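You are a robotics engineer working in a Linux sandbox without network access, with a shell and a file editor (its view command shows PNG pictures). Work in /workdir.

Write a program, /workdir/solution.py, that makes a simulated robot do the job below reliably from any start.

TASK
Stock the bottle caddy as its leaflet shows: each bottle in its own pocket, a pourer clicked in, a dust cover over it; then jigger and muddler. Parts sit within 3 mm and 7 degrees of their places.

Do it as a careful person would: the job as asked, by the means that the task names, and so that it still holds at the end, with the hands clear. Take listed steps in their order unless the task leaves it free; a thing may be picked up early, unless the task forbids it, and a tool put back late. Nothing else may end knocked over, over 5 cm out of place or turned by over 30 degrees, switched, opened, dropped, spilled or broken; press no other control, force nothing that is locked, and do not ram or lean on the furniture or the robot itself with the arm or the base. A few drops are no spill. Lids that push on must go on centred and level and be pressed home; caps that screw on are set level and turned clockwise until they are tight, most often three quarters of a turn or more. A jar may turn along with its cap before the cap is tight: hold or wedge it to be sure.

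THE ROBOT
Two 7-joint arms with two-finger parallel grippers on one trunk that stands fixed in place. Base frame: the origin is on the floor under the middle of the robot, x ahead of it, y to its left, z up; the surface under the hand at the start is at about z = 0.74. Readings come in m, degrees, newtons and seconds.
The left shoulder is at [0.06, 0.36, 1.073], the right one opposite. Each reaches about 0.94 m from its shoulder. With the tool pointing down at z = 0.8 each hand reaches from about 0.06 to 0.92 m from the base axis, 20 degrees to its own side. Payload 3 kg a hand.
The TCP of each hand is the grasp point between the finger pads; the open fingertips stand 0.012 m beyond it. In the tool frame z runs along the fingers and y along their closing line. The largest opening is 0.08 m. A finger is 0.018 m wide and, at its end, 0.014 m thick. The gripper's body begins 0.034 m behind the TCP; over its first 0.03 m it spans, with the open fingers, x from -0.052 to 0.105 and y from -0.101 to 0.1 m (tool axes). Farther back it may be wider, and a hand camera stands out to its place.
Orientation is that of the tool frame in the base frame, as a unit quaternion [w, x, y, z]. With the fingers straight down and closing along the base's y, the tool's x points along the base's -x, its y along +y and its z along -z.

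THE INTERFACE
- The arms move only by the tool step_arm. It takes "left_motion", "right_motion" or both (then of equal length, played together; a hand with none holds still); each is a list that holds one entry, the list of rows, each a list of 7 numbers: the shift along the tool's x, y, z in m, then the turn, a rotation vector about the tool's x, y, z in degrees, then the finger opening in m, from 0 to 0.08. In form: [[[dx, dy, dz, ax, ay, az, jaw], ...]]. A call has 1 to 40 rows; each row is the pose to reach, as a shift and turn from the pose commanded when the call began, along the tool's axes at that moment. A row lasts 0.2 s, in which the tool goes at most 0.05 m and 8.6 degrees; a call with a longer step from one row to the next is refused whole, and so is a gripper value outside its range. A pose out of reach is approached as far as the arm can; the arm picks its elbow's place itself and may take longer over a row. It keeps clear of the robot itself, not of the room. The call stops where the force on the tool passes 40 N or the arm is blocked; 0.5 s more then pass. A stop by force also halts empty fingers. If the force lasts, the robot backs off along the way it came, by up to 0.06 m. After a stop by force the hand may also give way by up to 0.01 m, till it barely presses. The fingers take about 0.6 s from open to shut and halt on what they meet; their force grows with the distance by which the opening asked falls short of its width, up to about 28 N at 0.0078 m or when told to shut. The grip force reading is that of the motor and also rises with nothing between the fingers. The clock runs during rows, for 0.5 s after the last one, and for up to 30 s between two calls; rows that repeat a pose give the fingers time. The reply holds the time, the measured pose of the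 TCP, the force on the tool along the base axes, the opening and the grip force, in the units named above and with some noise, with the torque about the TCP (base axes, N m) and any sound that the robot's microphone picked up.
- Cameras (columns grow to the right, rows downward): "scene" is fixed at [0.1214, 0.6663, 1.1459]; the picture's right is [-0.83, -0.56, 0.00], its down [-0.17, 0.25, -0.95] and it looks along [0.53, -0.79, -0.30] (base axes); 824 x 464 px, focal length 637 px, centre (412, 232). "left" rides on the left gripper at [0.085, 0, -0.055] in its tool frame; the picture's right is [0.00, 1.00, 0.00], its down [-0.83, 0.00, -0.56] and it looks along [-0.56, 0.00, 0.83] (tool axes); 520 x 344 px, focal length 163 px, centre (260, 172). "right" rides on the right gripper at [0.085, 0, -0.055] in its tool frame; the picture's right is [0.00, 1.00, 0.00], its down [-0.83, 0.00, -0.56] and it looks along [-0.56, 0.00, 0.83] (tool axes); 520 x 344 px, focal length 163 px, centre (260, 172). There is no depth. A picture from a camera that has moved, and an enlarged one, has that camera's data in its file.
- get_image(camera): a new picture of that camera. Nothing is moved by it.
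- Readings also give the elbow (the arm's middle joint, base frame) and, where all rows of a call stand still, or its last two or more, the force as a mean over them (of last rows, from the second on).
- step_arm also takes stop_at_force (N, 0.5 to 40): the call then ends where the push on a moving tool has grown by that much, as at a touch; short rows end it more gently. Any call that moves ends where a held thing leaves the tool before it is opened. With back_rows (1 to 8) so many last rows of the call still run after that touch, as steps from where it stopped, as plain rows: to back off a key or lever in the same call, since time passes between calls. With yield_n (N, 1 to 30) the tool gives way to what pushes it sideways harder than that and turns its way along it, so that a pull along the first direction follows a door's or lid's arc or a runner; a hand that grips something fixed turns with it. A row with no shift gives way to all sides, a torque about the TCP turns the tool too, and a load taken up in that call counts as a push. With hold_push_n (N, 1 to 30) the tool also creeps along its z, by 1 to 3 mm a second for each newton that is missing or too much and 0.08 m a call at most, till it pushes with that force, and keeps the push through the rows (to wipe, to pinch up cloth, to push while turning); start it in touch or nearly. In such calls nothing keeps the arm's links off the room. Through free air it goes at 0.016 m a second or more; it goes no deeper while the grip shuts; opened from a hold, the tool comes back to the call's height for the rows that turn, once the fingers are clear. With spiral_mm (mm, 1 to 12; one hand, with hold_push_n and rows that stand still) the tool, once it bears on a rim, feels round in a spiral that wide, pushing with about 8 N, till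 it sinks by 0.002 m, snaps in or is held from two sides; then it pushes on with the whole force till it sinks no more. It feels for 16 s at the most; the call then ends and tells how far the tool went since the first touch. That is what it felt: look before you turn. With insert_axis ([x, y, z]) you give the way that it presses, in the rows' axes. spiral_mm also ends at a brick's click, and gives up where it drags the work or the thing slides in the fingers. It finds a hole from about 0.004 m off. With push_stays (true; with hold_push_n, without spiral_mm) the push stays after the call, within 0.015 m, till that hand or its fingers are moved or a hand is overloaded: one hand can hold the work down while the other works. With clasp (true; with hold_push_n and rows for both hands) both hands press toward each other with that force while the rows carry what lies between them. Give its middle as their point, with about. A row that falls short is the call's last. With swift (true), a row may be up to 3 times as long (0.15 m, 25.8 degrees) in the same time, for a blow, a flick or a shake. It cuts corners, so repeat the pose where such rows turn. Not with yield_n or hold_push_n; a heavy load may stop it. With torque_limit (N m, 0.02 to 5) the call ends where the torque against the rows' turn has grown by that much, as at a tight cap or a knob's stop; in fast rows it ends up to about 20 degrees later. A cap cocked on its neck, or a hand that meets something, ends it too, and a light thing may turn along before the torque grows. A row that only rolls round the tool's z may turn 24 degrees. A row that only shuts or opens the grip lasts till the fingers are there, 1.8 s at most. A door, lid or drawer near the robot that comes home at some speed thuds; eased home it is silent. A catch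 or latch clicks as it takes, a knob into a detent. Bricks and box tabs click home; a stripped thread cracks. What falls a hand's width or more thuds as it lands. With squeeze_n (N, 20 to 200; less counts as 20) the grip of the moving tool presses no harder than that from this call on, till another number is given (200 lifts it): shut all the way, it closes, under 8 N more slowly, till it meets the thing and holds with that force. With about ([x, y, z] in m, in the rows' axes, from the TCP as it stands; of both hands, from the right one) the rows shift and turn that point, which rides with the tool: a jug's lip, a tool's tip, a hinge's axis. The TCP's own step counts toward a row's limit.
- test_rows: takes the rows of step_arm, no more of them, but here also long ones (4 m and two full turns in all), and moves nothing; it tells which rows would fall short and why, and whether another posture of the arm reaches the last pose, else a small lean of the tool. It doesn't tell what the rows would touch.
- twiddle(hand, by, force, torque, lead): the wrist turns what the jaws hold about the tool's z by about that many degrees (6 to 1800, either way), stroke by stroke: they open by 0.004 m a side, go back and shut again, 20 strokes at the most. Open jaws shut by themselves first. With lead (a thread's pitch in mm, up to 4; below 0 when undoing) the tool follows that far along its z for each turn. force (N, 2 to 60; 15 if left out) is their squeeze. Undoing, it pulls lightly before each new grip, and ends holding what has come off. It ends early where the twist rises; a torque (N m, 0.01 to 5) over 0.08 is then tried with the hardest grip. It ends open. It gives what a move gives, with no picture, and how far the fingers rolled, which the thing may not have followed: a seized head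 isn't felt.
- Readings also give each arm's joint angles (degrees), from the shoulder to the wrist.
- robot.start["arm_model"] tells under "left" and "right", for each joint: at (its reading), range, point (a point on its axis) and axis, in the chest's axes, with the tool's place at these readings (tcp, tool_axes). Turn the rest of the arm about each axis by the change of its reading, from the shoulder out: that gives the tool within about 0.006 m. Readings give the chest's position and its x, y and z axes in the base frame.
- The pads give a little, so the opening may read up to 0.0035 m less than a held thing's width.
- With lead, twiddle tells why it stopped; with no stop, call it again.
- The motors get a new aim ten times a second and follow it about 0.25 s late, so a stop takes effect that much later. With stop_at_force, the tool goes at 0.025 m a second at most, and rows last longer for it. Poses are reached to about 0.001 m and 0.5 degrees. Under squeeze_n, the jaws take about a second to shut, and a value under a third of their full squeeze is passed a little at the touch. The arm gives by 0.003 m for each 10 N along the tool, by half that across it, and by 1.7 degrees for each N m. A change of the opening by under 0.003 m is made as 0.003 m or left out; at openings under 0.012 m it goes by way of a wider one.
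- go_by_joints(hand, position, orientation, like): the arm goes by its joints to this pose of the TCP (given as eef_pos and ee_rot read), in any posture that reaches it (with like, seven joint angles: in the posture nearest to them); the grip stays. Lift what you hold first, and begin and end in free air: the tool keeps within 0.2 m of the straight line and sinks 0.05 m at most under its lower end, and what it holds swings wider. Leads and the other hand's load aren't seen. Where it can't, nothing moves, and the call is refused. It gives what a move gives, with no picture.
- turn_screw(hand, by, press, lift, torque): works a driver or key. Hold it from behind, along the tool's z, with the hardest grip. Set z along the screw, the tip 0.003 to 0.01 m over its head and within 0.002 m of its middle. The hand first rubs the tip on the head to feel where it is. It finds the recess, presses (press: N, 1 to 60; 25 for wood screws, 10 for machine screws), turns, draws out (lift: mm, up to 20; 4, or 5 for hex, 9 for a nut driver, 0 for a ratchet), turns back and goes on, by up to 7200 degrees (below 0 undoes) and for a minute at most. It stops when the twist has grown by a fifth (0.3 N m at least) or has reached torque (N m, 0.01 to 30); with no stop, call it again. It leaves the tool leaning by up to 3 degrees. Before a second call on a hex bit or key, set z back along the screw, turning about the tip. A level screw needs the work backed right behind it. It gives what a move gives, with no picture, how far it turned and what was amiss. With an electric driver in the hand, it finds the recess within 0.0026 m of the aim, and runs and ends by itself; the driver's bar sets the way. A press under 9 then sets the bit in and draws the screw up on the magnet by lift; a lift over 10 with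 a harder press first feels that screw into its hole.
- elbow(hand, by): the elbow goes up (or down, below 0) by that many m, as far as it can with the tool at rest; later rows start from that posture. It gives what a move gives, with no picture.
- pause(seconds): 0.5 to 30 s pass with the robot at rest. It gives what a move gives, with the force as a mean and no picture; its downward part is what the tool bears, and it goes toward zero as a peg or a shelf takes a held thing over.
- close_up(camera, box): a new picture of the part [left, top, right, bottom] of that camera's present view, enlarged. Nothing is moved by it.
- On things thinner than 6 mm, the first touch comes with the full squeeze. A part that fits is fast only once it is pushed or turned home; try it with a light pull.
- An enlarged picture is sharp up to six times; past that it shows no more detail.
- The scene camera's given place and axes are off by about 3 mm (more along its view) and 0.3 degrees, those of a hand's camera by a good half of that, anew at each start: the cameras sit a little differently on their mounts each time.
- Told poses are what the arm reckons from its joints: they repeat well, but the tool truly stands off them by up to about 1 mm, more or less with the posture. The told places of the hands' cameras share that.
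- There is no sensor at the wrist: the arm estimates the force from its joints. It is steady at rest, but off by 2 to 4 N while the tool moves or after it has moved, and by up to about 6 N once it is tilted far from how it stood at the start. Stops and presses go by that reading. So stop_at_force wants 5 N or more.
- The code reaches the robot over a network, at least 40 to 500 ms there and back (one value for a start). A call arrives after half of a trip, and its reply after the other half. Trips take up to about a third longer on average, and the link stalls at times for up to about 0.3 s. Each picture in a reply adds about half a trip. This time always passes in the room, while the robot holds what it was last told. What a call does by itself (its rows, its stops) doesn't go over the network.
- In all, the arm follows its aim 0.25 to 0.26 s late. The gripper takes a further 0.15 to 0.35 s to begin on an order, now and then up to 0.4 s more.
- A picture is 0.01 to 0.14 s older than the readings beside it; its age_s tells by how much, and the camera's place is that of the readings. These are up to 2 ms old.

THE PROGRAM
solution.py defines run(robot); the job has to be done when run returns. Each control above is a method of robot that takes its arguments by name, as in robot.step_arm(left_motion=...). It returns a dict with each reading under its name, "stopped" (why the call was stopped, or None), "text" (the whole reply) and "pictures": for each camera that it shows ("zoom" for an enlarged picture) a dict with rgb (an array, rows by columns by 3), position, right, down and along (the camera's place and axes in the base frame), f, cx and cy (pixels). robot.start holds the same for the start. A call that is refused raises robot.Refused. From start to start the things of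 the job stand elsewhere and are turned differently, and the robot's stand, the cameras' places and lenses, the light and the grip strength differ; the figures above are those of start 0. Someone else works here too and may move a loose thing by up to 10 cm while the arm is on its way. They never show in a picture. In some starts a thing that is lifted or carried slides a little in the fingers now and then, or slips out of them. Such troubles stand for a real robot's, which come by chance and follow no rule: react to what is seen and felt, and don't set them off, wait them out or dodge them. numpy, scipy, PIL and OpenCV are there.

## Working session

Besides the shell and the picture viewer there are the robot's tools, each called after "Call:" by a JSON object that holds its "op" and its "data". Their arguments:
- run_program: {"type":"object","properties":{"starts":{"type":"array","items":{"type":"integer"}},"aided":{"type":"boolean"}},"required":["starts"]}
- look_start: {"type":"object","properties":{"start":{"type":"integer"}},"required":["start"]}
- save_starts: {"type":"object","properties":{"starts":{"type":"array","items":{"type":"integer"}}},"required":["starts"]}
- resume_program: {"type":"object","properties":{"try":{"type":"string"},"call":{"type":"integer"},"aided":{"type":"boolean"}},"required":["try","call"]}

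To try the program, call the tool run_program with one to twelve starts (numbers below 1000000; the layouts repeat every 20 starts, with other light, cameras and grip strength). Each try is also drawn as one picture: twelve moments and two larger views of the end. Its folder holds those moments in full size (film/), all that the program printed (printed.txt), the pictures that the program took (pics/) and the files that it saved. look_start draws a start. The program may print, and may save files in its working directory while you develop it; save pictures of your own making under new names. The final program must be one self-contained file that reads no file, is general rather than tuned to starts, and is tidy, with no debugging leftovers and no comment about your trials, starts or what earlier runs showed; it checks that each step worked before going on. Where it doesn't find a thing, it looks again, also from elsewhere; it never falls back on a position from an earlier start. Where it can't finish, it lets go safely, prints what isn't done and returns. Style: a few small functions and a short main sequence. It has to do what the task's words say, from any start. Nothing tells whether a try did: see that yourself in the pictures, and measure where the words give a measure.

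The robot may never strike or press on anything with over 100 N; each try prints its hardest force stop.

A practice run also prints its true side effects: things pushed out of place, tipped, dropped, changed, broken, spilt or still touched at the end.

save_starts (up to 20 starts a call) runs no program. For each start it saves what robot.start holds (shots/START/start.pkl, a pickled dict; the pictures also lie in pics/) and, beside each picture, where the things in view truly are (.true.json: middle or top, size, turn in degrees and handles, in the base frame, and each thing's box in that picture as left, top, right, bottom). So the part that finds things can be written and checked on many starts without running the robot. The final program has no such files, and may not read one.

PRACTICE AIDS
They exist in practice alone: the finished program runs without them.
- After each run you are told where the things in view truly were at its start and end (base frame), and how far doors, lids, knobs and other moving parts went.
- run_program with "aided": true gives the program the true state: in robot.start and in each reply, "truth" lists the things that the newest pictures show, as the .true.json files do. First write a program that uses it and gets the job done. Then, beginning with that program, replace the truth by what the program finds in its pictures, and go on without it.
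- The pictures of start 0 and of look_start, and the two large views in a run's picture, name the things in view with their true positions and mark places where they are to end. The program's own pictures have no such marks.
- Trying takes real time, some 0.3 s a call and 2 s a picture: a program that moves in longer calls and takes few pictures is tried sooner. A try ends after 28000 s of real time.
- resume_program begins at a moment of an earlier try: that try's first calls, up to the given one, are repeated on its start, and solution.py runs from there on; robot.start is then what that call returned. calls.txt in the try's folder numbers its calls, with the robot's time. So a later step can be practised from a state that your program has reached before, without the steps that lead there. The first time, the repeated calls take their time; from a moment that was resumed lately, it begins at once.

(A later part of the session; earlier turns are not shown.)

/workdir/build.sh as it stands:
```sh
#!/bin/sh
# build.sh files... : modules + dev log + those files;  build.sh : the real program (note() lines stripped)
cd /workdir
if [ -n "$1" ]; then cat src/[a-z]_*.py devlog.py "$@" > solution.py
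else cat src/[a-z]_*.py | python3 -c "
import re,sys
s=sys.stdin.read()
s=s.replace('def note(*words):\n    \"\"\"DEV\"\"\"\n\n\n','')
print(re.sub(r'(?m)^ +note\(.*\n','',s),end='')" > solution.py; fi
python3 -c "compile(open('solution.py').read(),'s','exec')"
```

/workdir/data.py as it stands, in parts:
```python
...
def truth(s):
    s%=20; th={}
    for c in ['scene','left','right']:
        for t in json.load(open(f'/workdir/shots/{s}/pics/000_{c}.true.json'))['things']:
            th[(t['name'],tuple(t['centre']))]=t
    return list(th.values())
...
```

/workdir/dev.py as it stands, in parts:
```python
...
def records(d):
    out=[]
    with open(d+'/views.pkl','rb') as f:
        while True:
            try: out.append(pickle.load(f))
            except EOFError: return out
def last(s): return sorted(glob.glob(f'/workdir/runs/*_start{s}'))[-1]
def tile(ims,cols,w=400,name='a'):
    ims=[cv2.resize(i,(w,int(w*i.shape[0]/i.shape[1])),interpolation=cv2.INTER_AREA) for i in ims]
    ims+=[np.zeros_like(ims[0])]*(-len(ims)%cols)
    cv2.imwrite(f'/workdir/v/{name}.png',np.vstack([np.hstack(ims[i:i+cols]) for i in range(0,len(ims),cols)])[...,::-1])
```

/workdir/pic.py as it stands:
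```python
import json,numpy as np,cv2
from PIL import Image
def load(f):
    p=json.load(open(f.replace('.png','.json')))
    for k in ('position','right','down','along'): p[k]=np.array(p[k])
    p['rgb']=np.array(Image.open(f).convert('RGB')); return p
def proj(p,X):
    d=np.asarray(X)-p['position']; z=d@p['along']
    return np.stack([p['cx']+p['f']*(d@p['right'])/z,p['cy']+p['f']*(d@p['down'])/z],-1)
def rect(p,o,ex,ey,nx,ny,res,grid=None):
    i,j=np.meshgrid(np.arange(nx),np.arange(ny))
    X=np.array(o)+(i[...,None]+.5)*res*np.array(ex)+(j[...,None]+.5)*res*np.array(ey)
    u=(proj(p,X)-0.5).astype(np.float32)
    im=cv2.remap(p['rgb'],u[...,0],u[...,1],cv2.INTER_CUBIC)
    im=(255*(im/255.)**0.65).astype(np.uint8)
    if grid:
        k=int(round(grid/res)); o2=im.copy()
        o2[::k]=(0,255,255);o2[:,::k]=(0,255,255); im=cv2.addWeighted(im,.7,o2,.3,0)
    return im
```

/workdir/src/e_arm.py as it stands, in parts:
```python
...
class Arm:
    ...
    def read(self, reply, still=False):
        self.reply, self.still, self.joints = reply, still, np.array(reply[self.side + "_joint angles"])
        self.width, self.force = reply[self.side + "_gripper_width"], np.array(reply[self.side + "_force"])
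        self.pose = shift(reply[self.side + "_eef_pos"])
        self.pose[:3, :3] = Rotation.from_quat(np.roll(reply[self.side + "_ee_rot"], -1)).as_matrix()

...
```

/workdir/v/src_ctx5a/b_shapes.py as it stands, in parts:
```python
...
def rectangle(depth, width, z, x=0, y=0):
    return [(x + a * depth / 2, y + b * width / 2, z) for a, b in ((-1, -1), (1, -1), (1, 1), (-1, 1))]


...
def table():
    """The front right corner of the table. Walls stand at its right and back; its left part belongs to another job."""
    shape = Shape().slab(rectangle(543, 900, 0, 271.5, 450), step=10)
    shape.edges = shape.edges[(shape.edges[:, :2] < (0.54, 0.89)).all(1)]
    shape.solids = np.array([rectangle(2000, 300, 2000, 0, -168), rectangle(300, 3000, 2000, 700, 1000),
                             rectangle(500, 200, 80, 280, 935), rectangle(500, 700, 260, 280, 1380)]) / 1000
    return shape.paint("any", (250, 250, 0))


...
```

```bash
cd /workdir && cat src/j_pourer.py src/z_main.py devlog.py devrun.py mock.py hook1.py
```

```text
# ---------------------------------------------------------------- turning a pourer and clicking it in

SEATED = 0.138  # how high a pourer's foot is in its bottle
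PINCHES = [  # grips on the spout, and how they may be turned against its bend
    (Grip(51, 8, (0, 15, 30), play=22), turn(Z, [0, 180])),
    (Grip(50, 8, (45, 60), 3, play=22, lift=5), SPINS),
]


def see_spout(bench, spout, bottle):
    """Measures a pourer that stands in a bottle; gives the turn that its spout lacks, or None if there is none."""
    views, seat = two_views(bench, surroundings(spout.cloud()), 0.04), shift(bottle.pose[:3, 3] + SEATED * Z)
    value, spout.pose = best_fit(spout.shape, seat @ SPINS, views, freedom(np.eye(4), (1, 1, 2), (0, 0, 15)))
    note("spout", spout, value, spout.pose)
    if value > ALIKE:
        bottle.pose = shift(*spout.pose[:2, 3], bottle.pose[2, 3])
        bend = (inv(bench.one("caddy").pose) @ spout.pose)[:2, 0]
        return np.degrees(np.arctan2(-bend[0], -bend[1]))


def plan_pinch(bench, spout, wanted):
    """The pinch with which most of a wanted turn can be made: cost, arm, grip, tool pose, joint angles, turn."""
    frame, options = spout.pose, []
    for arm, (grip, spins) in itertools.product(bench.arms, PINCHES):
        space, grasps = bench.space(arm, spout), (spins[:, None] @ grip.poses).reshape(-1, 4, 4)
        costs, joints = rate(arm, space, frame @ grasps, grip.jaw, rise=0.06)
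        costs, postures, free = costs + np.tile(grip.costs, len(spins)), joints, np.isfinite(costs)
        for made in np.linspace(0, np.clip(wanted, -170, 170), 2 + int(abs(wanted) / 12))[1:]:
            postures, reached = arm.solve(frame @ turn(Z, made) @ grasps, postures)
            free &= reached & (space.intrusions(np.concatenate([
                arm.links(postures), apply(frame @ turn(Z, made) @ grasps, hand(grip.jaw))], 1))[:, 0] == 0)
            totals = costs + arm.strain(postures) + abs(wanted - made) / 12
            options += [(totals[k], arm, grip, frame @ grasps[k], joints[k], made) for k in np.flatnonzero(free)]
    if not options:
        raise Trouble("no way to take hold of the spout")
    return min(options, key=lambda option: option[0])


def work_spout(bench, spout, wanted, press):
    """Pinches the spout and turns it by up to the wanted angle, or presses it home. Tells whether it clicked."""
    _, arm, grip, pose, joints, made = plan_pinch(bench, spout, wanted)
    note("pinch", arm.side, angle(pose[:3, 2], -Z), wanted, made)
    arm.move(jaw=grip.jaw)
    travel(bench, arm, above(pose, HOVER), joints)
    if not close_on(arm, pose, grip, True):
        return False
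    axis = shift(spout.pose[:3, 3])
    arm.move(axis @ turn(Z, made) @ inv(axis) @ pose)
    clicked = False
    if press:
        arm.move(above(arm.aim, -0.025), speed=0.01, stop_at_force=32)
        clicked = "snap" in arm.reply["text"]
        note("press", arm, pose)
    let_go(arm, grip)
    return clicked


def click_in(bench, bottle):
    """Turns the spout of the pourer in a bottle to the caddy's right end and presses it home; tells whether there was one."""
    spout, clicked = Thing("spout", shift(bottle.pose[:3, 3] + SEATED * Z)), False
    bench.things = [thing for thing in bench.things if length(thing.pose[:3, 3] - spout.pose[:3, 3]) > 0.01] + [spout]
    for _ in range(9):
        wanted = see_spout(bench, spout, bottle)
        if wanted is None:
            bench.things.remove(spout)
            return False
        if clicked and abs(wanted) < 4:
            spout.stocked = True
            return True
        clicked |= work_spout(bench, spout, wanted, not clicked and abs(wanted) < 4)
    raise Trouble("the pourer does not click in")


# ---------------------------------------------------------------- the job

def place_of(bench, kind, seat):
    """The pose at which a thing is let go in its seat."""
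    if kind == seat:
        return bench.one("caddy").pose @ shift(np.divide(SEATS[seat], 1000))
    return above(shift(bench.one(seat).pose[:3, 3]), 0.149 if kind == "pourer" else 0.16)


def bring(bench, kind, seat):
    """Brings a thing of a kind to its seat, first moving whatever is in the way, and gives the arm that did it."""
    for _ in range(12):
        goal = place_of(bench, kind, seat)
        way = next_move(bench, kind, goal)
        note("plan", way, way.goal is goal)
        if not take(bench, way):
            seek(bench, way.thing)
        elif way.goal is goal:
            put_in(bench, way.arm, lambda: place_of(bench, kind, seat))
            return way.arm
        else:
            set_down(bench, way.arm, way.goal)
    raise Trouble(f"the way to the {kind} does not come free")


def sits(thing, views):
    """Whether the pictures show a thing within a few mm of its pose, which they then correct."""
    value, pose = best_fit(thing.shape, [thing.pose], views, freedom(np.eye(4), (2, 2, 1), (0.5, 0.5, 0)))
    note("spot", thing, value, pose)
    if value < ALIKE or length(thing.cloud() - apply(pose, thing.shape.cloud())).max() > 0.004:
        return False
    thing.pose = shift(*pose[:2, 3], thing.pose[2, 3])
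    return True


def confirm(bench, arm, kind, seat):
    """Checks by eye that a thing is in its seat (a pourer once it is clicked in), and counts it as stocked."""
    if kind == "pourer":
        return click_in(bench, bench.one(seat))
    thing, caddy = Thing(kind, place_of(bench, kind, seat), stocked=True), bench.one("caddy")
    points = surroundings(thing.cloud())
    bench.things.append(thing)
    try:
        seen = arm and sits(thing, [arm.look(points)]) or sits(thing, two_views(bench, points, 0.06))
    finally:
        bench.things.remove(thing)
    if seen:
        bench.things.append(thing)
        caddy.shape = caddy.shape.holding(thing.shape, (inv(caddy.pose) @ thing.pose)[:3, 3])
    return seen


def stock(bench, kind, seat):
    """One step of the job. A thing that is missing from the table may be in its seat already."""
    if missing(bench, kind) and confirm(bench, None, kind, seat):
        return
    comb(bench)
    if not confirm(bench, bring(bench, kind, seat), kind, seat):
        raise Lost(f"the {kind} is not in its place")


def list_steps(bench):
    """The steps in the leaflet's order, as what goes where; of the bottles the nearest goes first."""
    comb(bench)
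    return [*((kind, kind) for kind in sorted(BOTTLES, key=lambda kind: bench.one(kind).pose[0, 3])),
            *itertools.product(("pourer", "cover"), BOTTLES), ("jigger", "jigger"), ("muddler", "muddler")]


def withdraw(bench):
    empty_hands(bench)
    for arm in bench.arms:
        park(bench, arm)


def persist(bench, action, *details):
    """Carries out an action; after any trouble it frees the hands, looks at everything anew and tries again."""
    for tries_left in reversed(range(7)):
        try:
            if bench.in_doubt:
                empty_hands(bench)
                survey(bench)
            return action(bench, *details)
        except (Trouble, bench.robot.Refused) as trouble:
            note("trouble", trouble)
            bench.in_doubt = True
            if not tries_left:
                raise


def run(robot):
    bench, steps = Bench(robot), [("stock", "caddy")]
    try:
        steps = persist(bench, list_steps)
        while steps:
            persist(bench, stock, *steps[0])
            steps.pop(0)
    except (Trouble, robot.Refused) as trouble:
        print(f"Stopped: {trouble}. Not done:", ", ".join(kind if kind == seat else f"{kind} for the {seat}" for kind, seat in steps))
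    for _ in range(3):
        with contextlib.suppress(Trouble, robot.Refused):
            return withdraw(bench)
np.set_printoptions(precision=4,suppress=True,linewidth=200)
def log(*a):
    with open('log.txt','a') as f: print(*a,file=f)
def extra(r): return [l for l in r['text'].split('\n') if not l.startswith(('left_','right_','chest','clock')) and 'joints allow' not in l]
def perr(A,B): return '%.1fmm %.2fdeg'%(1000*length(A[:3,3]-B[:3,3]),np.degrees(Rotation.from_matrix(A[:3,:3].T@B[:3,:3]).magnitude()))
import pickle,time
SHOTS=[]; TAG=['']
_look=Arm.look
def _logged_look(self,*a,**k):
    v=_look(self,*a,**k)
    ok,png=cv2.imencode('.png',v.rgb)
    with open('views.pkl','ab') as f: pickle.dump(dict(side=self.side,tag=TAG[0],eef=self.pose,told=v.told,f=v.f,centre=v.centre,png=png,width=self.width,mount=self.camera.mount,clock=self.reply['clock'],truth=SPY.truth,n=SPY.n,load=self.load and (self.load.kind,self.hold,self.load.shape.edges,self.load.shape.limbs)),f)
    return v
Arm.look=_logged_look
import traceback
NAMES={'white rum bottle':'rum','cacao liqueur bottle':'cacao','banana liqueur bottle':'banana','blue curacao bottle':'curacao','dust cover':'cover','brass jigger':'jigger','beech muddler':'muddler','bottle caddy':'caddy','pourer':'pourer','pourer drying block':'block'}
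class Spy:
    def __init__(s,robot): s.r=robot; s.start=robot.start; s.Refused=robot.Refused; s.truth=[]; s.n=0; s.known={}; s.like=0; s.clock=0
    def __getattr__(s,name):
        f=getattr(s.r,name)
        def call(**k):
            s.n+=1
            try: r=f(**k)
            except s.Refused as e: log('  REFUSED',s.n,name,e,s.like); raise
            s.truth=r.get('truth') or s.truth; s.clock=r.get('clock',s.clock)
            heard=[l for l in r.get('text','').split('\n') if 'heard' in l]
            if (r.get('stopped') and 'stop_at_force' not in k) or heard: log('  !',s.n,name,str(r.get('stopped') or '')[:150 if 'stop_at_force' not in k else 0],*heard)
            s.last=r
            if r.get('truth'): s.watch(r['truth'])
            return r
        return call
    def watch(s,truth):
        # log things that show up where none of that name was before (and are not near a hand)
        for t in truth:
            if t['name']=='cream charger': continue
            c=np.array(t['centre']); old=s.known.setdefault(t['name'],[])
            d=min([length(c-o) for o in old],default=9)
            if d>.0015:
                held=any(a.load and NAMES.get(t['name'])==a.load.kind and length(np.array(s.last.get(a.side+'_eef_pos',a.pose[:3,3]))-c)<.1 for a in BENCH[0].arms)
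                if held and c[2]<.765: old.append(c)
                if not held:
                    if len(old)>=(4 if t['name'] in('pourer','dust cover') else 1) and not(c[2]>.79 and t.get('tilt',0)<3 and length((c-BENCH[0].one('caddy').pose[:3,3])[:2])<.13): log('  MOVED',s.n,t['name'],c,'by %.0f'%(d*1000),'tilt',t.get('tilt',0))
                    old.append(c)
BENCH=[None]; _init=Bench.__init__
def _binit(b,r): BENCH[0]=b; _init(b,r)
Bench.__init__=_binit
def vs(kind,pose):
    kind={'spout':'pourer'}.get(kind,kind)
    c=apply(pose,[(0,0,{'caddy':.025,'pourer':.037}.get(kind,SHAPES[kind].cloud()[:,2].max()/2))])[0]
    tr=[t for t in SPY.truth if NAMES.get(t['name'])==kind]
    if not tr: return '@%.3f,%.3f,%.3f tilt%.1f'%(*c,angle(pose[:3,2],Z))
    t=min(tr,key=lambda t:length(c-t['centre']))
    return 'e[%.1f %.1f %.1f] tilt%.1f/%s'%(*(c-t['centre'])*1000,angle(pose[:3,2],Z),t.get('tilt',0))+(' yaw%.0f/%.0f'%(np.degrees(np.arctan2(pose[1,0],pose[0,0])),t['yaw']) if kind=='pourer' else '')
def note(what,*a):
    if what=='swing': SPY.like=(a[0].joints.round(0),a[1].round(0)); return
    TAG[0]=what
    if what=='plan':
        w=a[0]; T=w.thing.pose@w.grasp
        log('#%d t%.0f %s'%(SPY.n,SPY.clock,'STOCK' if a[1] else 'SHIFT>%.2f,%.2f'%tuple(w.goal[:2,3])),w.thing.kind,w.thing.pose[:2,3].round(3),w.arm.side,'cost%.1f w%.0f%s tilt%.0f'%(w.cost,w.grip.width*1000,['','+','++'][ROUGH_GRIPS['pourer'].index(w.grip)%3] if w.grip in ROUGH_GRIPS['pourer'] else '',angle(T[:3,2],-Z)))
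    elif what in('spot','recaddy','spout'): log('   ',what,'%.2f'%a[1],vs(a[0].kind,a[2]) if a[2] is not None else '')
    elif what=='load':
        d=inv(a[0].pose)@a[2]@inv(a[0].hold); d[:3,3]=(inv(a[0].pose)@a[2]-a[0].hold)[:3]@np.r_[inv(a[0].hold)[:3,3],1]
        log('    load %.2f'%a[1],vs(a[0].load.kind,a[2]),'slid',(d[:3,3]*1000).round(1),Rotation.from_matrix(d[:3,:3]).as_rotvec(degrees=True).round(1))
    elif what in('lower','press'):
        if what=='press' or a[0].reply['stopped'] or abs(a[0].pose[2,3]-a[1][2,3])>.002: log('   ',what,'%.1f'%(1000*(a[0].pose[2,3]-a[1][2,3])),'F',a[0].force.round(0),'stop' if a[0].reply['stopped'] else '')
    elif what=='closed': log('    closed %.1f/%.0f'%(a[0]*1000,a[1]*1000))
    elif what=='again':
        if a[1]<.13: log('    again %.2f'%a[1],a[0].kind,vs(a[0].kind,a[0].pose))
    elif what=='trouble': log('trouble',SPY.n,repr(a[0])[:200])
    elif what in SHAPES:
        log('  see',what,*([float(v) for v,_ in a[0]] if isinstance(a[0],list) else a))
    else: log('   ',what,*[round(float(x),1) if isinstance(x,float) else x for x in a])
_run=run
def run(robot):
    global SPY
    SPY=Spy(robot); t0=time.time()
    try: _run(SPY)
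    except Exception: log('EXC',*[l.strip()[:150] for l in traceback.format_exc().split('\n') if l.strip() and '^^' not in l and '~~' not in l][-7:])
    log('END calls',SPY.n,'clock',SPY.clock,'real %.0f'%(time.time()-t0))
"""python3 mock.py [layouts] : runs the whole program on a kinematic mock, perception stubbed"""
import sys,glob,os
for f in sorted(glob.glob('/workdir/src/[a-z]_*.py'))+['devlog.py','devrun.py']: exec(compile(open(f).read(),f,'exec'))
Arm.look=_look
VERBOSE=len(sys.argv)>2; LINES=[]
def log(*a):
    LINES.append(' '.join(map(str,a)))
    if VERBOSE: print(*a,flush=True)
def swinglog(a,q):
    T=a.forward(np.linspace(a.joints,q,30))[0][:,:3,3]; u=unit(T[-1]-T[0]); d=T-T[0]
    if VERBOSE: print('     swing',a.side[0],(q-a.joints).round(0),'off %.2f sink %.2f'%(length(d-np.outer(d@u,u)).max(),min(T[0,2],T[-1,2])-T[:,2].min()),T[-1].round(2))
class Mock:
    class Refused(Exception): pass
    def __init__(s,n):
        s.start=pickle.load(open(f'/workdir/shots/{n}/start.pkl','rb')); s.state=dict(s.start); s.arms={k:Arm(s,k) for k in('left','right')}; s.snap=False
    def reply(s,text=''):
        for k,a in s.arms.items():
            s.state.update({k+'_eef_pos':a.pose[:3,3],k+'_ee_rot':np.roll(Rotation.from_matrix(a.pose[:3,:3]).as_quat(),1),k+'_joint angles':a.joints,k+'_gripper_width':a.width})
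        return {**s.state,'stopped':None,'text':text}
    def go_by_joints(s,hand,position,orientation,like):
        a=s.arms[hand]; swinglog(a,np.array(like)); a.pose=shift(position); a.pose[:3,:3]=Rotation.from_quat(np.roll(orientation,-1)).as_matrix(); a.joints=np.array(like); return s.reply()
    def step_arm(s,**k):
        side='left' if 'left_motion' in k else 'right'; a=s.arms[side]; rows=np.array(k[side+'_motion'][0]); P=a.pose
        d=np.diff(np.r_[np.zeros((1,7)),rows],axis=0); assert len(rows)<=40 and length(d[:,:3]).max()<=.05 and length(d[:,3:6]).max()<=8.6
        for r in (rows[len(rows)//2],rows[-1]):
            a.pose=P@shift(r[:3])@turn(r[3:6],1); q,ok=a.solve(a.pose[None],a.joints); a.joints=q[0]
        if not ok[0] and k.get('stop_at_force',0)<30: log('SHORT',side,a.pose[:3,3].round(3),q[0].round(0))
        a.width=rows[-1,6] or WIDTH[0]
        if k.get('stop_at_force',0)>30: return s.reply('heard: snap')
        return s.reply()
    def pause(s,seconds): return s.reply()
    def pic(s,camera):
        T=s.arms[camera].pose@s.arms[camera].lens.told
        return dict(rgb=np.random.randint(0,255,(34,52,3),np.uint8),f=16,cx=26,cy=17,right=T[:3,0],down=T[:3,1],along=T[:3,2],position=T[:3,3])
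    def get_image(s,camera): return {'pictures':{camera:s.pic(camera)}}
    def close_up(s,camera,box): return {'pictures':{'zoom':s.pic(camera)}}
WIDTH=[0]; _close=close_on
def close_on(arm,pose,grip,*a): WIDTH[0]=grip.width; return _close(arm,pose,grip,*a)
def fit(shape,pose,*a,**k): return pose
def score(*a): return .2
def likeness(*a): return .2
def likeliest(shape,poses,*a): poses=poses.reshape(-1,4,4); return poses[len(poses)//2][None][:0 if len(a)>1 else 1]
def search(shape,poses,views,*a,**k): poses=poses.reshape(-1,4,4); return [(.2,poses[len(poses)//2])]
def agreement(e,shape,poses,views): return np.ones(len(poses))
def empty_hands(b):
    if b.in_doubt and b.things: raise KeyboardInterrupt
def survey(b):
    b.in_doubt=False; b.things=[Thing(k,P) for k,P in pickle.load(open(f'v/things{N}.pkl','rb'))]; b.arms[0].set_berth(max(b.corner[1]+.17,-.5))
_see=see_spout; _work=work_spout; RNG=np.random.default_rng(1)
def see_spout(b,spout,bottle):
    _see(b,spout,bottle); spout.err=getattr(spout,'err',RNG.uniform(-180,180))
    spout.pose=shift(spout.pose[:3,3])@turn(Z,np.degrees(np.arctan2(*b.one('caddy').pose[1::-1,0]))-90-spout.err); return spout.err
_pinch=plan_pinch
def plan_pinch(b,spout,w): o=_pinch(b,spout,w); spout.err-=o[-1]; return o
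if 'HOOK' in os.environ: exec(open(os.environ['HOOK']).read())
for N in eval(sys.argv[1]):
    LINES.clear(); out=''
    try: run(Mock(N))
    except KeyboardInterrupt: pass
    for l in LINES:
        w=l.split()
        if l[0]=='#': out+=(' '+w[3][:2] if w[2]=='STOCK' else ' (%s%s)'%(w[3][:3],w[-2]))+w[-4][0].upper()+w[-3][4:-2]
        elif w[0]=='pinch': out+=',%s%.0f'%(w[1][0],float(w[2]))
        elif w[0] in('EXC','END','SHORT','trouble'): out+=' '+l[-200:]
    print(N,out,flush=True)
_travel=travel
def travel(bench,arm,pose,joints):
    try: _travel(bench,arm,pose,joints)
    except Trouble:
        print('FAIL',arm.side,'from',arm.aim[:3,3].round(2),arm.joints.round(0),'to',pose[:3,3].round(2),joints.round(0),'tilt %.0f>%.0f'%(angle(arm.aim[:3,2],-Z),angle(pose[:3,2],-Z)),bench.corner)
        space=bench.space(arm,arm.load); n=0
        for stops,postures in routes(bench,arm,pose,joints):
            n+=1
            if n%5!=1: continue
            path=np.concatenate([np.linspace(a,b,3+int(abs(b-a).max()/1.5)) for a,b in zip(postures,postures[1:])])
            B=arm.body(path); H=space.heights(B)
            bad=H[...,0]>B[...,2]; i=np.argmax(bad.sum(1)); j=np.flatnonzero(bad[i])
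            nl=arm.links(path[:1]).shape[1]
            print('   h%.2f v%d worst@%d/%d n%d'%(stops[0][2,3],len(stops)-4,i,len(path),len(j)),'links' if j[0]<nl else 'hand',B[i,j].mean(0).round(2),'H%.2f'%H[i,j,-1].max())
        print('   routes',n); raise
_next=next_move
def next_move(bench,kind,goal):
    t0=time.time()
    try: return _next(bench,kind,goal)
    except Trouble:
        pickle.dump(([(t.kind,t.pose,t.stocked) for t in bench.things],kind,goal),open(f'v/stuck{N}.pkl','wb')); raise
    finally:
        if time.time()-t0>25: print('  slow',N,kind,round(time.time()-t0))
_risk=risk; RISKS=[]
def risk(*a): RISKS.append(_risk(*a)); return RISKS[-1]
_tr2=travel
def travel(bench,arm,pose,joints):
    if pose is not arm.berth: park(bench,bench.other(arm))
    RISKS.clear(); _tr2(bench,arm,pose,joints)
    if min(RISKS)>.6: print('  risk',N,'%.1f'%min(RISKS),arm.side,pose[:3,3].round(2))
```

```bash
cd /workdir && cat data.py | head -40 && python3 - <<'E'
import json,glob,pickle,numpy as np
for n in range(20):
    th=pickle.load(open(f'v/things{n}.pkl','rb'))
    tab=[P for k,P in th if k=='table'][0]
    fr,ri=tab[:2,3]
    items={}
    for f in glob.glob(f'shots/{n}/pics/*.true.json'):
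        d=json.load(open(f))
        d=d if isinstance(d,list) else d.get('things',d)
        for t in d:
            c=t.get('centre') or t.get('top')
            if c[1]-ri>.72: items[(t['name'],tuple(np.round(c,3)))]=t
    print(n,'front %.3f right %.3f'%(fr,ri),[(k[0][:14],round(k[1][0]-fr,2),round(k[1][1]-ri,2)) for k in sorted(items) if 'charger' not in k[0] or 'rack' in k[0]][:9])
E
```

```text
import json,glob,pickle,numpy as np
from pic import *
LEAF={0:(.787,-.178,-89),1:(.99,-.148,-87),2:(.844,-.092,-91),3:(.844,-.11,-90),4:(.744,-.11,-90),5:(.746,-.123,-91),6:(.743,-.112,-92),7:(.944,-.11,-90),8:(.997,-.147,-89),9:(.839,-.164,-92),10:(.896,-.15,-90),11:(.742,-.042,-87),12:(None),13:(.897,-.073,-90),14:(.7,-.271,-90),15:(.744,-.11,-90),16:(.844,-.11,-90),17:(.844,-.11,-90),18:(.944,-.11,-90),19:(.742,-.105,-90)}
def truth(s):
    s%=20; th={}
    for c in ['scene','left','right']:
        for t in json.load(open(f'/workdir/shots/{s}/pics/000_{c}.true.json'))['things']:
            th[(t['name'],tuple(t['centre']))]=t
    return list(th.values())
def named(s,n): return [t for t in truth(s) if n in t['name'] and not (n=='pourer' and 'block' in t['name'])]
def survey(s):
    d=sorted(glob.glob(f'/workdir/runs/00[56]_start{20+s}'))[-1]
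    return [load(f) for f in sorted(glob.glob(d+'/pics/*.png')) if '/000_' not in f]
0 front 0.352 right -0.581 [('white rum bott', np.float64(0.4), np.float64(0.8))]
1 front 0.551 right -0.579 [('white rum bott', np.float64(0.37), np.float64(0.74))]
2 front 0.399 right -0.528 [('brass jigger', np.float64(0.1), np.float64(0.74)), ('white rum bott', np.float64(0.22), np.float64(0.72))]
3 front 0.402 right -0.530 [('brass jigger', np.float64(0.11), np.float64(0.73))]
4 front 0.301 right -0.529 [('banana liqueur', np.float64(0.25), np.float64(0.75))]
5 front 0.300 right -0.529 [('banana liqueur', np.float64(0.35), np.float64(0.74)), ('white rum bott', np.float64(0.09), np.float64(0.76))]
6 front 0.300 right -0.530 [('blue curacao b', np.float64(0.07), np.float64(0.74))]
7 front 0.501 right -0.529 [('blue curacao b', np.float64(0.37), np.float64(0.77)), ('red nozzle', np.float64(0.09), np.float64(1.09))]
8 front 0.549 right -0.579 [('cacao liqueur ', np.float64(0.16), np.float64(0.77)), ('white rum bott', np.float64(0.42), np.float64(0.78))]
9 front 0.402 right -0.630 [('banana liqueur', np.float64(0.31), np.float64(0.78)), ('cacao liqueur ', np.float64(0.23), np.float64(0.77)), ('white rum bott', np.float64(0.13), np.float64(0.75))]
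10 front 0.450 right -0.580 [('blue curacao b', np.float64(0.24), np.float64(0.75))]
11 front 0.301 right -0.529 [('white rum bott', np.float64(0.1), np.float64(0.75))]
12 front 0.399 right -0.529 [('banana liqueur', np.float64(0.14), np.float64(0.77)), ('white rum bott', np.float64(0.3), np.float64(0.77))]
13 front 0.449 right -0.529 [('banana liqueur', np.float64(0.37), np.float64(0.73))]
14 front 0.251 right -0.679 [('blue curacao b', np.float64(0.09), np.float64(0.78)), ('white rum bott', np.float64(0.25), np.float64(0.74))]
15 front 0.300 right -0.529 [('banana liqueur', np.float64(0.22), np.float64(0.72)), ('cacao liqueur ', np.float64(0.07), np.float64(0.72)), ('white rum bott', np.float64(0.36), np.float64(0.77))]
16 front 0.401 right -0.530 [('white rum bott', np.float64(0.16), np.float64(0.79))]
17 front 0.401 right -0.528 [('white rum bott', np.float64(0.19), np.float64(0.74))]
18 front 0.501 right -0.529 [('blue curacao b', np.float64(0.18), np.float64(0.79))]
19 front 0.300 right -0.529 [('white rum bott', np.float64(0.26), np.float64(0.77))]
```

```bash
cd /workdir && python3 - <<'E'
import json,glob,pickle,numpy as np
from data import truth
for n in range(20):
    th=pickle.load(open(f'v/things{n}.pkl','rb'))
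    tab=[P for k,P in th if k=='table'][0]
    fr,ri=tab[:2,3]
    o=[]
    ch=[t['centre'] for t in truth(n) if 'charger' in t['name'] and 'rack' not in t['name']]
    for t in truth(n):
        c=t['centre']
        if c[1]-ri>.8 and 'charger' not in t['name']: o.append('%s(%.2f,%.2f,%.2f)'%(t['name'][:10],c[0]-fr,c[1]-ri,c[2]-.74))
    ch=np.array(ch).reshape(-1,3)
    print(n,'ch x',(ch[:,0]-fr).round(2).tolist(),'y',sorted(set((ch[:,1]-ri).round(2).tolist())),*o[:6])
E
ls runs | tail -30
```

```text
0 ch x [] y [] white rum (0.40,0.80,0.08)
1 ch x [0.15] y [0.86]
2 ch x [] y []
3 ch x [0.15] y [0.86]
4 ch x [] y []
5 ch x [] y []
6 ch x [0.23] y [0.86]
7 ch x [] y [] red nozzle(0.09,1.09,0.01)
8 ch x [0.11] y [0.86]
9 ch x [] y []
10 ch x [0.19] y [0.86]
11 ch x [] y []
12 ch x [0.15] y [0.86]
13 ch x [] y []
14 ch x [] y []
15 ch x [] y []
16 ch x [0.19] y [0.86]
17 ch x [] y []
18 ch x [0.11] y [0.86]
19 ch x [] y []
014_start65
014_start66
014_start67
014_start68
014_start69
014_start74
015_start70
015_start71
015_start72
015_start73
015_start74
015_start75
015_start76
015_start77
015_start78
015_start79
016_start10
017_start10
018_start10
019_start10
020_start10
021_start10
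021_start2
021_start9
022_start101
022_start106
022_start107
022_start108
022_start114
022_start119
```

```bash
cd /workdir && cat dev.py sheet.py sum.py | head -120; ls runs/022_start108 runs/022_start108/pics | head -30; ls runs/005_start2*/pics | head -12
```

```text
import glob,sys,time
for f in sorted(glob.glob('/workdir/src/[a-y]_*.py')): exec(compile(open(f).read(),f,'exec'))
from data import truth,named,survey,LEAF
from pic import load
from sheet import sheet
np.set_printoptions(precision=4,suppress=True,linewidth=200)
def overlay(view,items,scale=1,crop=None,gamma=.7):
    im=(255*(view.rgb/255.)**gamma).astype(np.uint8)
    im=cv2.resize(im,None,fx=scale,fy=scale,interpolation=cv2.INTER_CUBIC)
    allp=[]
    for shape,pose in items:
        _,px,n,w=[a[0] for a in view.outline(shape,pose[None])]
        for p,nn,ww in zip(px,n,w):
            if ww>0:
                t=nn[::-1]*(1,-1)*min(ww*.2,2)
                a,b=((p-t)*scale-.5)*16,((p+t)*scale-.5)*16
                cv2.line(im,tuple(a.astype(int)),tuple(b.astype(int)),(0,255,0),1,cv2.LINE_AA,4); allp.append(p*scale)
    if crop:
        if not allp: return np.zeros((crop,crop,3),np.uint8)
        allp=np.array(allp); c=(allp.min(0)+allp.max(0))/2
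        im=cv2.getRectSubPix(im,(crop,crop),tuple(map(float,c)))
    return im
KIND={'white rum bottle':'rum','cacao liqueur bottle':'cacao','banana liqueur bottle':'banana','blue curacao bottle':'curacao','dust cover':'cover','brass jigger':'jigger','beech muddler':'muddler','bottle caddy':'caddy','pourer drying block':'block','pourer':'pourer','caddy leaflet':'leaflet'}
def true_things(s):
    out=[]
    for t in truth(s):
        k=KIND.get(t['name'])
        if not k: continue
        c=np.array(t['centre'])
        if k in('caddy','block'): P=shift(c[0],c[1],TABLE)@turn(Z,t['yaw']+90)
        elif k=='pourer' or k=='leaflet': P=shift(c)
        else: P=shift(c[0],c[1],TABLE+(.01 if k=='muddler' else 0))
        out.append((k,P))
    return out
def views_of(s):
    cams={'L':Camera(),'R':Camera()}
    return [View(p,cams[h]) for p,h in zip(survey(s),'LRRRLLR')]
import pickle
def load_views(d,cams=None,own=False):
    cams=cams or {'left':Camera(),'right':Camera()}; out=[]
    with open(d+'/views.pkl','rb') as f:
        while True:
            try: r=pickle.load(f)
            except EOFError: break
            T=r['told'].copy(); T[:3,3]=apply(r['eef'],[(.085,0,-.055)])[0]
            cam=cams[r['side']]
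            if own: cam=Camera(); cam.mount=r['mount']; cam.grey=r.get('grey')
            v=View(dict(rgb=cv2.imdecode(r['png'],1),f=r['f'],cx=r['centre'][0],cy=r['centre'][1],right=T[:3,0],down=T[:3,1],along=T[:3,2],position=T[:3,3]),cam)
            v.r=r; v.tag=r['tag']; v.side=r['side']; out.append(v)
    return out
def lying_at(x,y,z,yaw): return shift(x,y,z)@turn(Z,yaw)@turn(Y,90)
class FakeRobot:
    def __init__(self,s): self.start=pickle.load(open(f'/workdir/shots/{s%20}/start.pkl','rb'))
def load_run(d):
    s=int(d.split('start')[-1]); b=Bench(FakeRobot(s))
    th,mounts=pickle.load(open(d+'/bench.pkl','rb'))
    b.things=[Thing(k,P) for k,P in th]
    V=[]
    with open(d+'/views.pkl','rb') as f:
        while True:
            try: r=pickle.load(f)
            except EOFError: break
            V.append(mkview(r,{a.side:a.camera for a in b.arms}[r['side']]))
    for a in b.arms: a.camera.mount=mounts[a.side]
    return s,b,V
def mkview(r,cam=None):
    T=r['told']
    if cam is None: cam=Camera(); cam.mount=r['mount']
    v=View(dict(rgb=cv2.imdecode(r['png'],1),f=r['f'],cx=r['centre'][0],cy=r['centre'][1],right=T[:3,0],down=T[:3,1],along=T[:3,2],position=T[:3,3]),cam)
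    v.r=r; v.tag=r['tag']; v.side=r['side']; return v
def records(d):
    out=[]
    with open(d+'/views.pkl','rb') as f:
        while True:
            try: out.append(pickle.load(f))
            except EOFError: return out
def last(s): return sorted(glob.glob(f'/workdir/runs/*_start{s}'))[-1]
def tile(ims,cols,w=400,name='a'):
    ims=[cv2.resize(i,(w,int(w*i.shape[0]/i.shape[1])),interpolation=cv2.INTER_AREA) for i in ims]
    ims+=[np.zeros_like(ims[0])]*(-len(ims)%cols)
    cv2.imwrite(f'/workdir/v/{name}.png',np.vstack([np.hstack(ims[i:i+cols]) for i in range(0,len(ims),cols)])[...,::-1])
import sys
from PIL import Image
def sheet(files,cols,out,scale=1):
    ims=[Image.open(f).convert('RGB') if isinstance(f,str) else Image.fromarray(f) for f in files]
    if scale!=1: ims=[m.resize((int(m.width*scale),int(m.height*scale)),Image.LANCZOS) for m in ims]
    w=max(m.width for m in ims);h=max(m.height for m in ims)
    W=Image.new('RGB',(w*cols,h*((len(ims)+cols-1)//cols)))
    for i,m in enumerate(ims): W.paste(m,((i%cols)*w,(i//cols)*h))
    W.save(out)
if __name__=='__main__':
    sheet(sys.argv[3:],int(sys.argv[1]),'/workdir/v/a.png',float(sys.argv[2]))
"""sum.py N : compact digest of the logs of run N (default: last)"""
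import sys,glob,re
ds=sorted(glob.glob('/workdir/runs/*_start*')); n=sys.argv[1] if len(sys.argv)>1 else ds[-1].split('/')[-1][:3]
for d in glob.glob(f'/workdir/runs/{int(n):03d}_start*'):
    out=d.split('start')[-1]+':'
    for l in open(d+'/log.txt'):
        w=l.split()
        if not w: continue
        if l[0]=='#': out+=(' '+w[3][:2] if w[2]=='STOCK' else ' (%s%s)'%(w[3][:3],w[-2]))+w[-4][0].upper()+w[-1][4:]
        elif w[0]=='pinch': out+=',%s%.0f'%(w[1][0],float(w[2]))
        elif w[0]=='!' and 'snap' in l: out+='*'
        elif w[0] in('spot','load','recaddy','spout'):
            e=re.search(r'e\[(.*?)\]',l); e=max(abs(float(x)) for x in e.group(1).split()) if e else 0
            t=re.search(r'tilt([\d.]+)/(\d+)',l); t=abs(min(float(t.group(1)),180-float(t.group(1)))-min(float(t.group(2)),180-float(t.group(2)))) if t else 0
            sl=re.search(r'slid \[(.*?)\] \[(.*?)\]',l); sl=max(abs(float(x)) for x in (sl.group(1)+' '+sl.group(2)).split()) if sl else 0
            if float(w[1])<.11 or e>1.9 or t>3.5 or sl>3.5: out+='\n     '+' '.join(w)
        elif w[0]=='lower' and float(w[1])>2.5 or w[0] in('EXC','END','trouble','MOVED','REFUSED','!','DONE'): out+='\n     '+' '.join(w)[:220 if w[0]!='EXC' else 600]
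    print(out)
runs/022_start108:
calls.txt
film
film.png
log.txt
pics
printed.txt
solution.py
views.pkl

runs/022_start108/pics:
000_left.json
000_left.png
000_right.json
000_right.png
000_scene.json
000_scene.png
005_left.json
005_left.png
010_right.json
010_right.png
014_zoom.json
014_zoom.png
015_zoom.json
015_zoom.png
016_zoom.json
016_zoom.png
020_zoom.json
020_zoom.png
021_zoom.json
runs/005_start20/pics:
000_left.json
000_left.png
000_right.json
000_right.png
000_scene.json
000_scene.png
003_left.json
003_left.png
007_right.json
007_right.png
009_zoom.json
```

```bash
cd /workdir && python3 - <<'E'
from dev import *
import json
ims=[]
for s in (108,107,101,119):
    R=records(last(s)); L=[r for r in R[:30] if r['side']=='left']
    ims.append(cv2.imdecode(L[0]['png'],1))
tile(ims,2,780)
E
```

```text
(no output)
```

View /workdir/v/a.png

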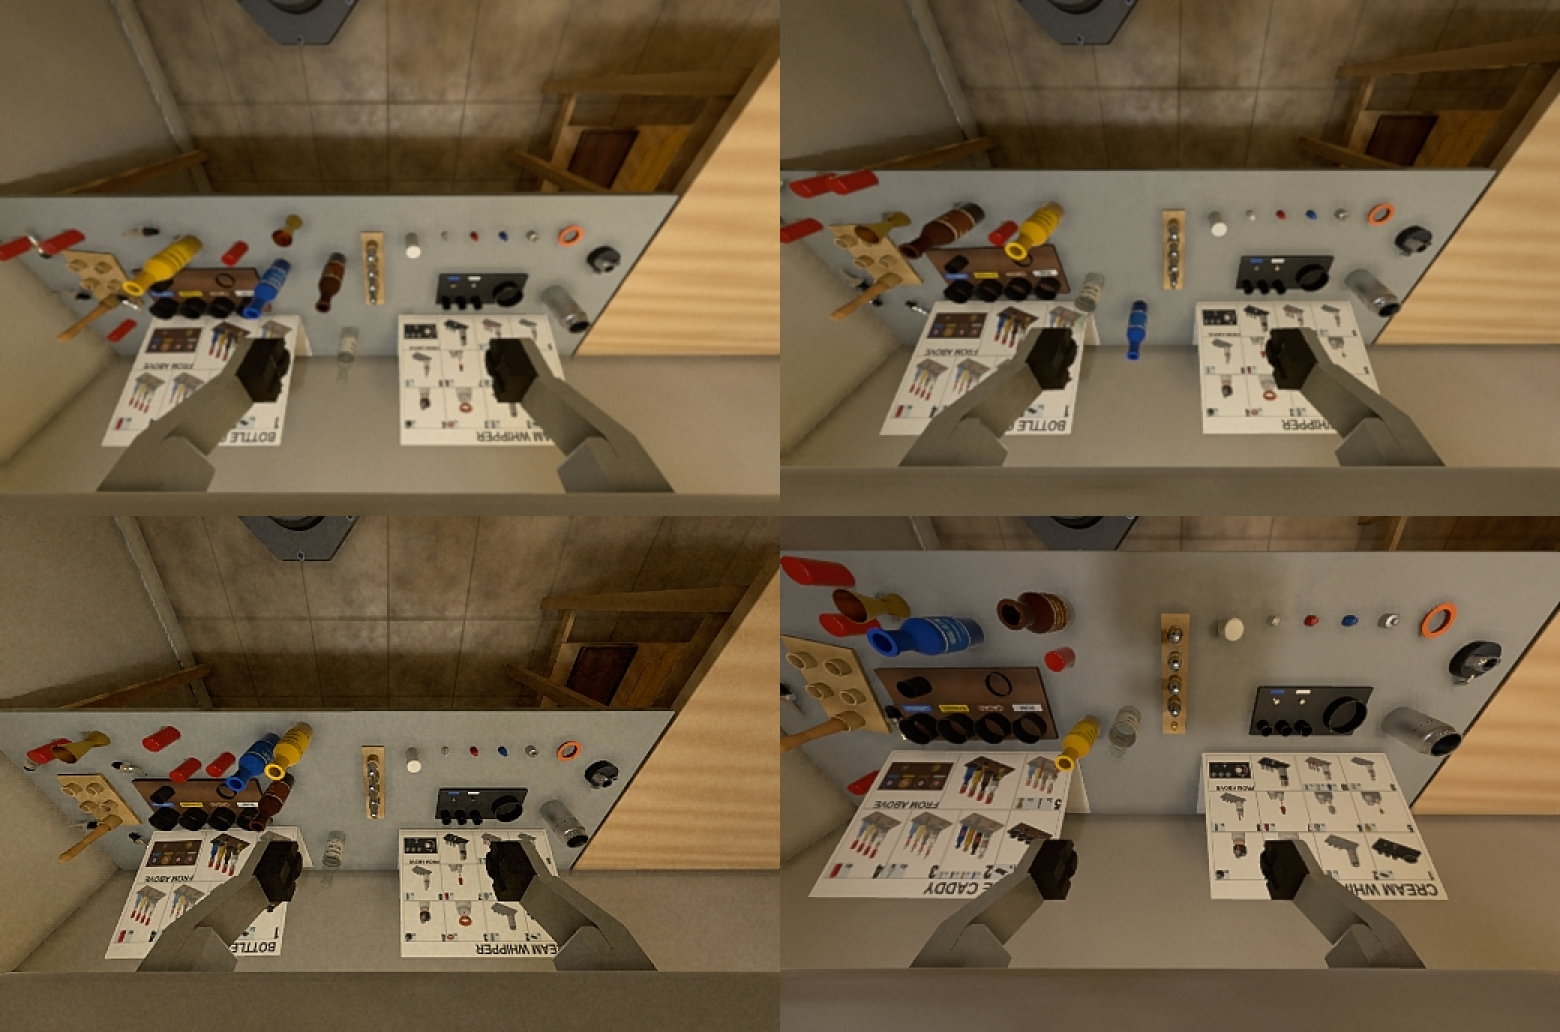

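```bash
cd /workdir && python3 - <<'E'
import re
p='src/b_shapes.py'; s=open(p).read()
s=s.replace("rectangle(500, 200, 80, 280, 935)","rectangle(290, 200, 80, 175, 935)")
open(p,'w').write(s)
E
export OMP_NUM_THREADS=1 OPENBLAS_NUM_THREADS=1
(HOOK=hook1.py timeout 560 python3 mock.py "[8,2,4,6]" > o1.txt 2>&1 &) ; HOOK=hook1.py timeout 560 python3 mock.py "[5,9,10,11]" > o2.txt 2>&1; sleep 5; cat o1.txt o2.txt
```

```text
  risk 8 3.3 right [ 0.84 -0.13  1.01]
  risk 8 12.5 right [ 0.84 -0.2   1.01]
8  baR0 caR0 cuR0 (rumw25)L9 ruR1 poR2,r45,r45 (pouw29++)R19 poR3,r45,r30,r30 (covw32)R4 (pouw39)R10 poR2,r15 SHORT right [ 0.841 -0.201  0.99 ] [ 18.  64.  -8.  34.  -7.  87. -87.],r45,r30 (mudw22)R3 (pouw29)R12 poR2,r15,r15 coR2 coR2 coR2 coR4 jiR0 muR0 END calls 719 clock 0.0 real 87
2  baR0 caR0 ruR0 cuR0 poR4,r0,r0 poR4,r0,r0 (pouw25)R9 poR2,r0,r0 (pouw39)R10 poR3,r15,r0 coR1 coR1 coR1 coR3 jiR0 muR0 END calls 566 clock 0.0 real 42
4  cuL0 ruR0 baR0 caR0 poR2,r0,r0 poR6,r15,r0 (pouw25)R9 poR2,r0,r0 (pouw29)R11 poR2,r0,r0 coR1 coR1 coR1 coR2 jiR0 muR0 END calls 572 clock 0.0 real 47
  risk 5 2.1 left [ 0.57 -0.17  0.97]
5  cuR0 ruR0 caR0 baL0 poR6,r0,r0 (pouw29)R11 poR2,r15,r0 (covw32)R3 poR2,r0,r0 (covw32)R5 (pouw39+)R12 poR2,r15,r0 coR1 coR1 coR2 coR3 jiR0 muR0 END calls 611 clock 0.0 real 55
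9  ruR0 caR0 cuR0 baR0 (pouw29)R10 poR2,r0,r0 poR4,r0,r0 poR3,r0,r0 (pouw30)R14 poR2,r0,r0 coR1 coR1 coR1 coR1 jiR0 muR0 END calls 564 clock 0.0 real 53
10  baR0 ruR0 cuR0 caR0 poR3,r15,r0 poR4,r0,r0 (pouw25++)R15 poR2,r0,r0 (pouw9+)R17 poR2,r0,r0 coR1 coR1 coR1 coR1 jiR0 muR0 END calls 578 clock 0.0 real 47
11  ruR0 cuR0 caR0 baR0 (pouw25)R10 poR2,r30,r0 (pouw39)R11 poR3,r15,r0 (pouw39)R11 poR3,r0,r0 (pouw39+)R12 poR2,r0 coR1 coR1 coR1 coR2 jiR0 muR0 END calls 584 clock 0.0 real 70
```

```bash
cd /workdir && ./build.sh devrun.py
```

```text
(no output)
```

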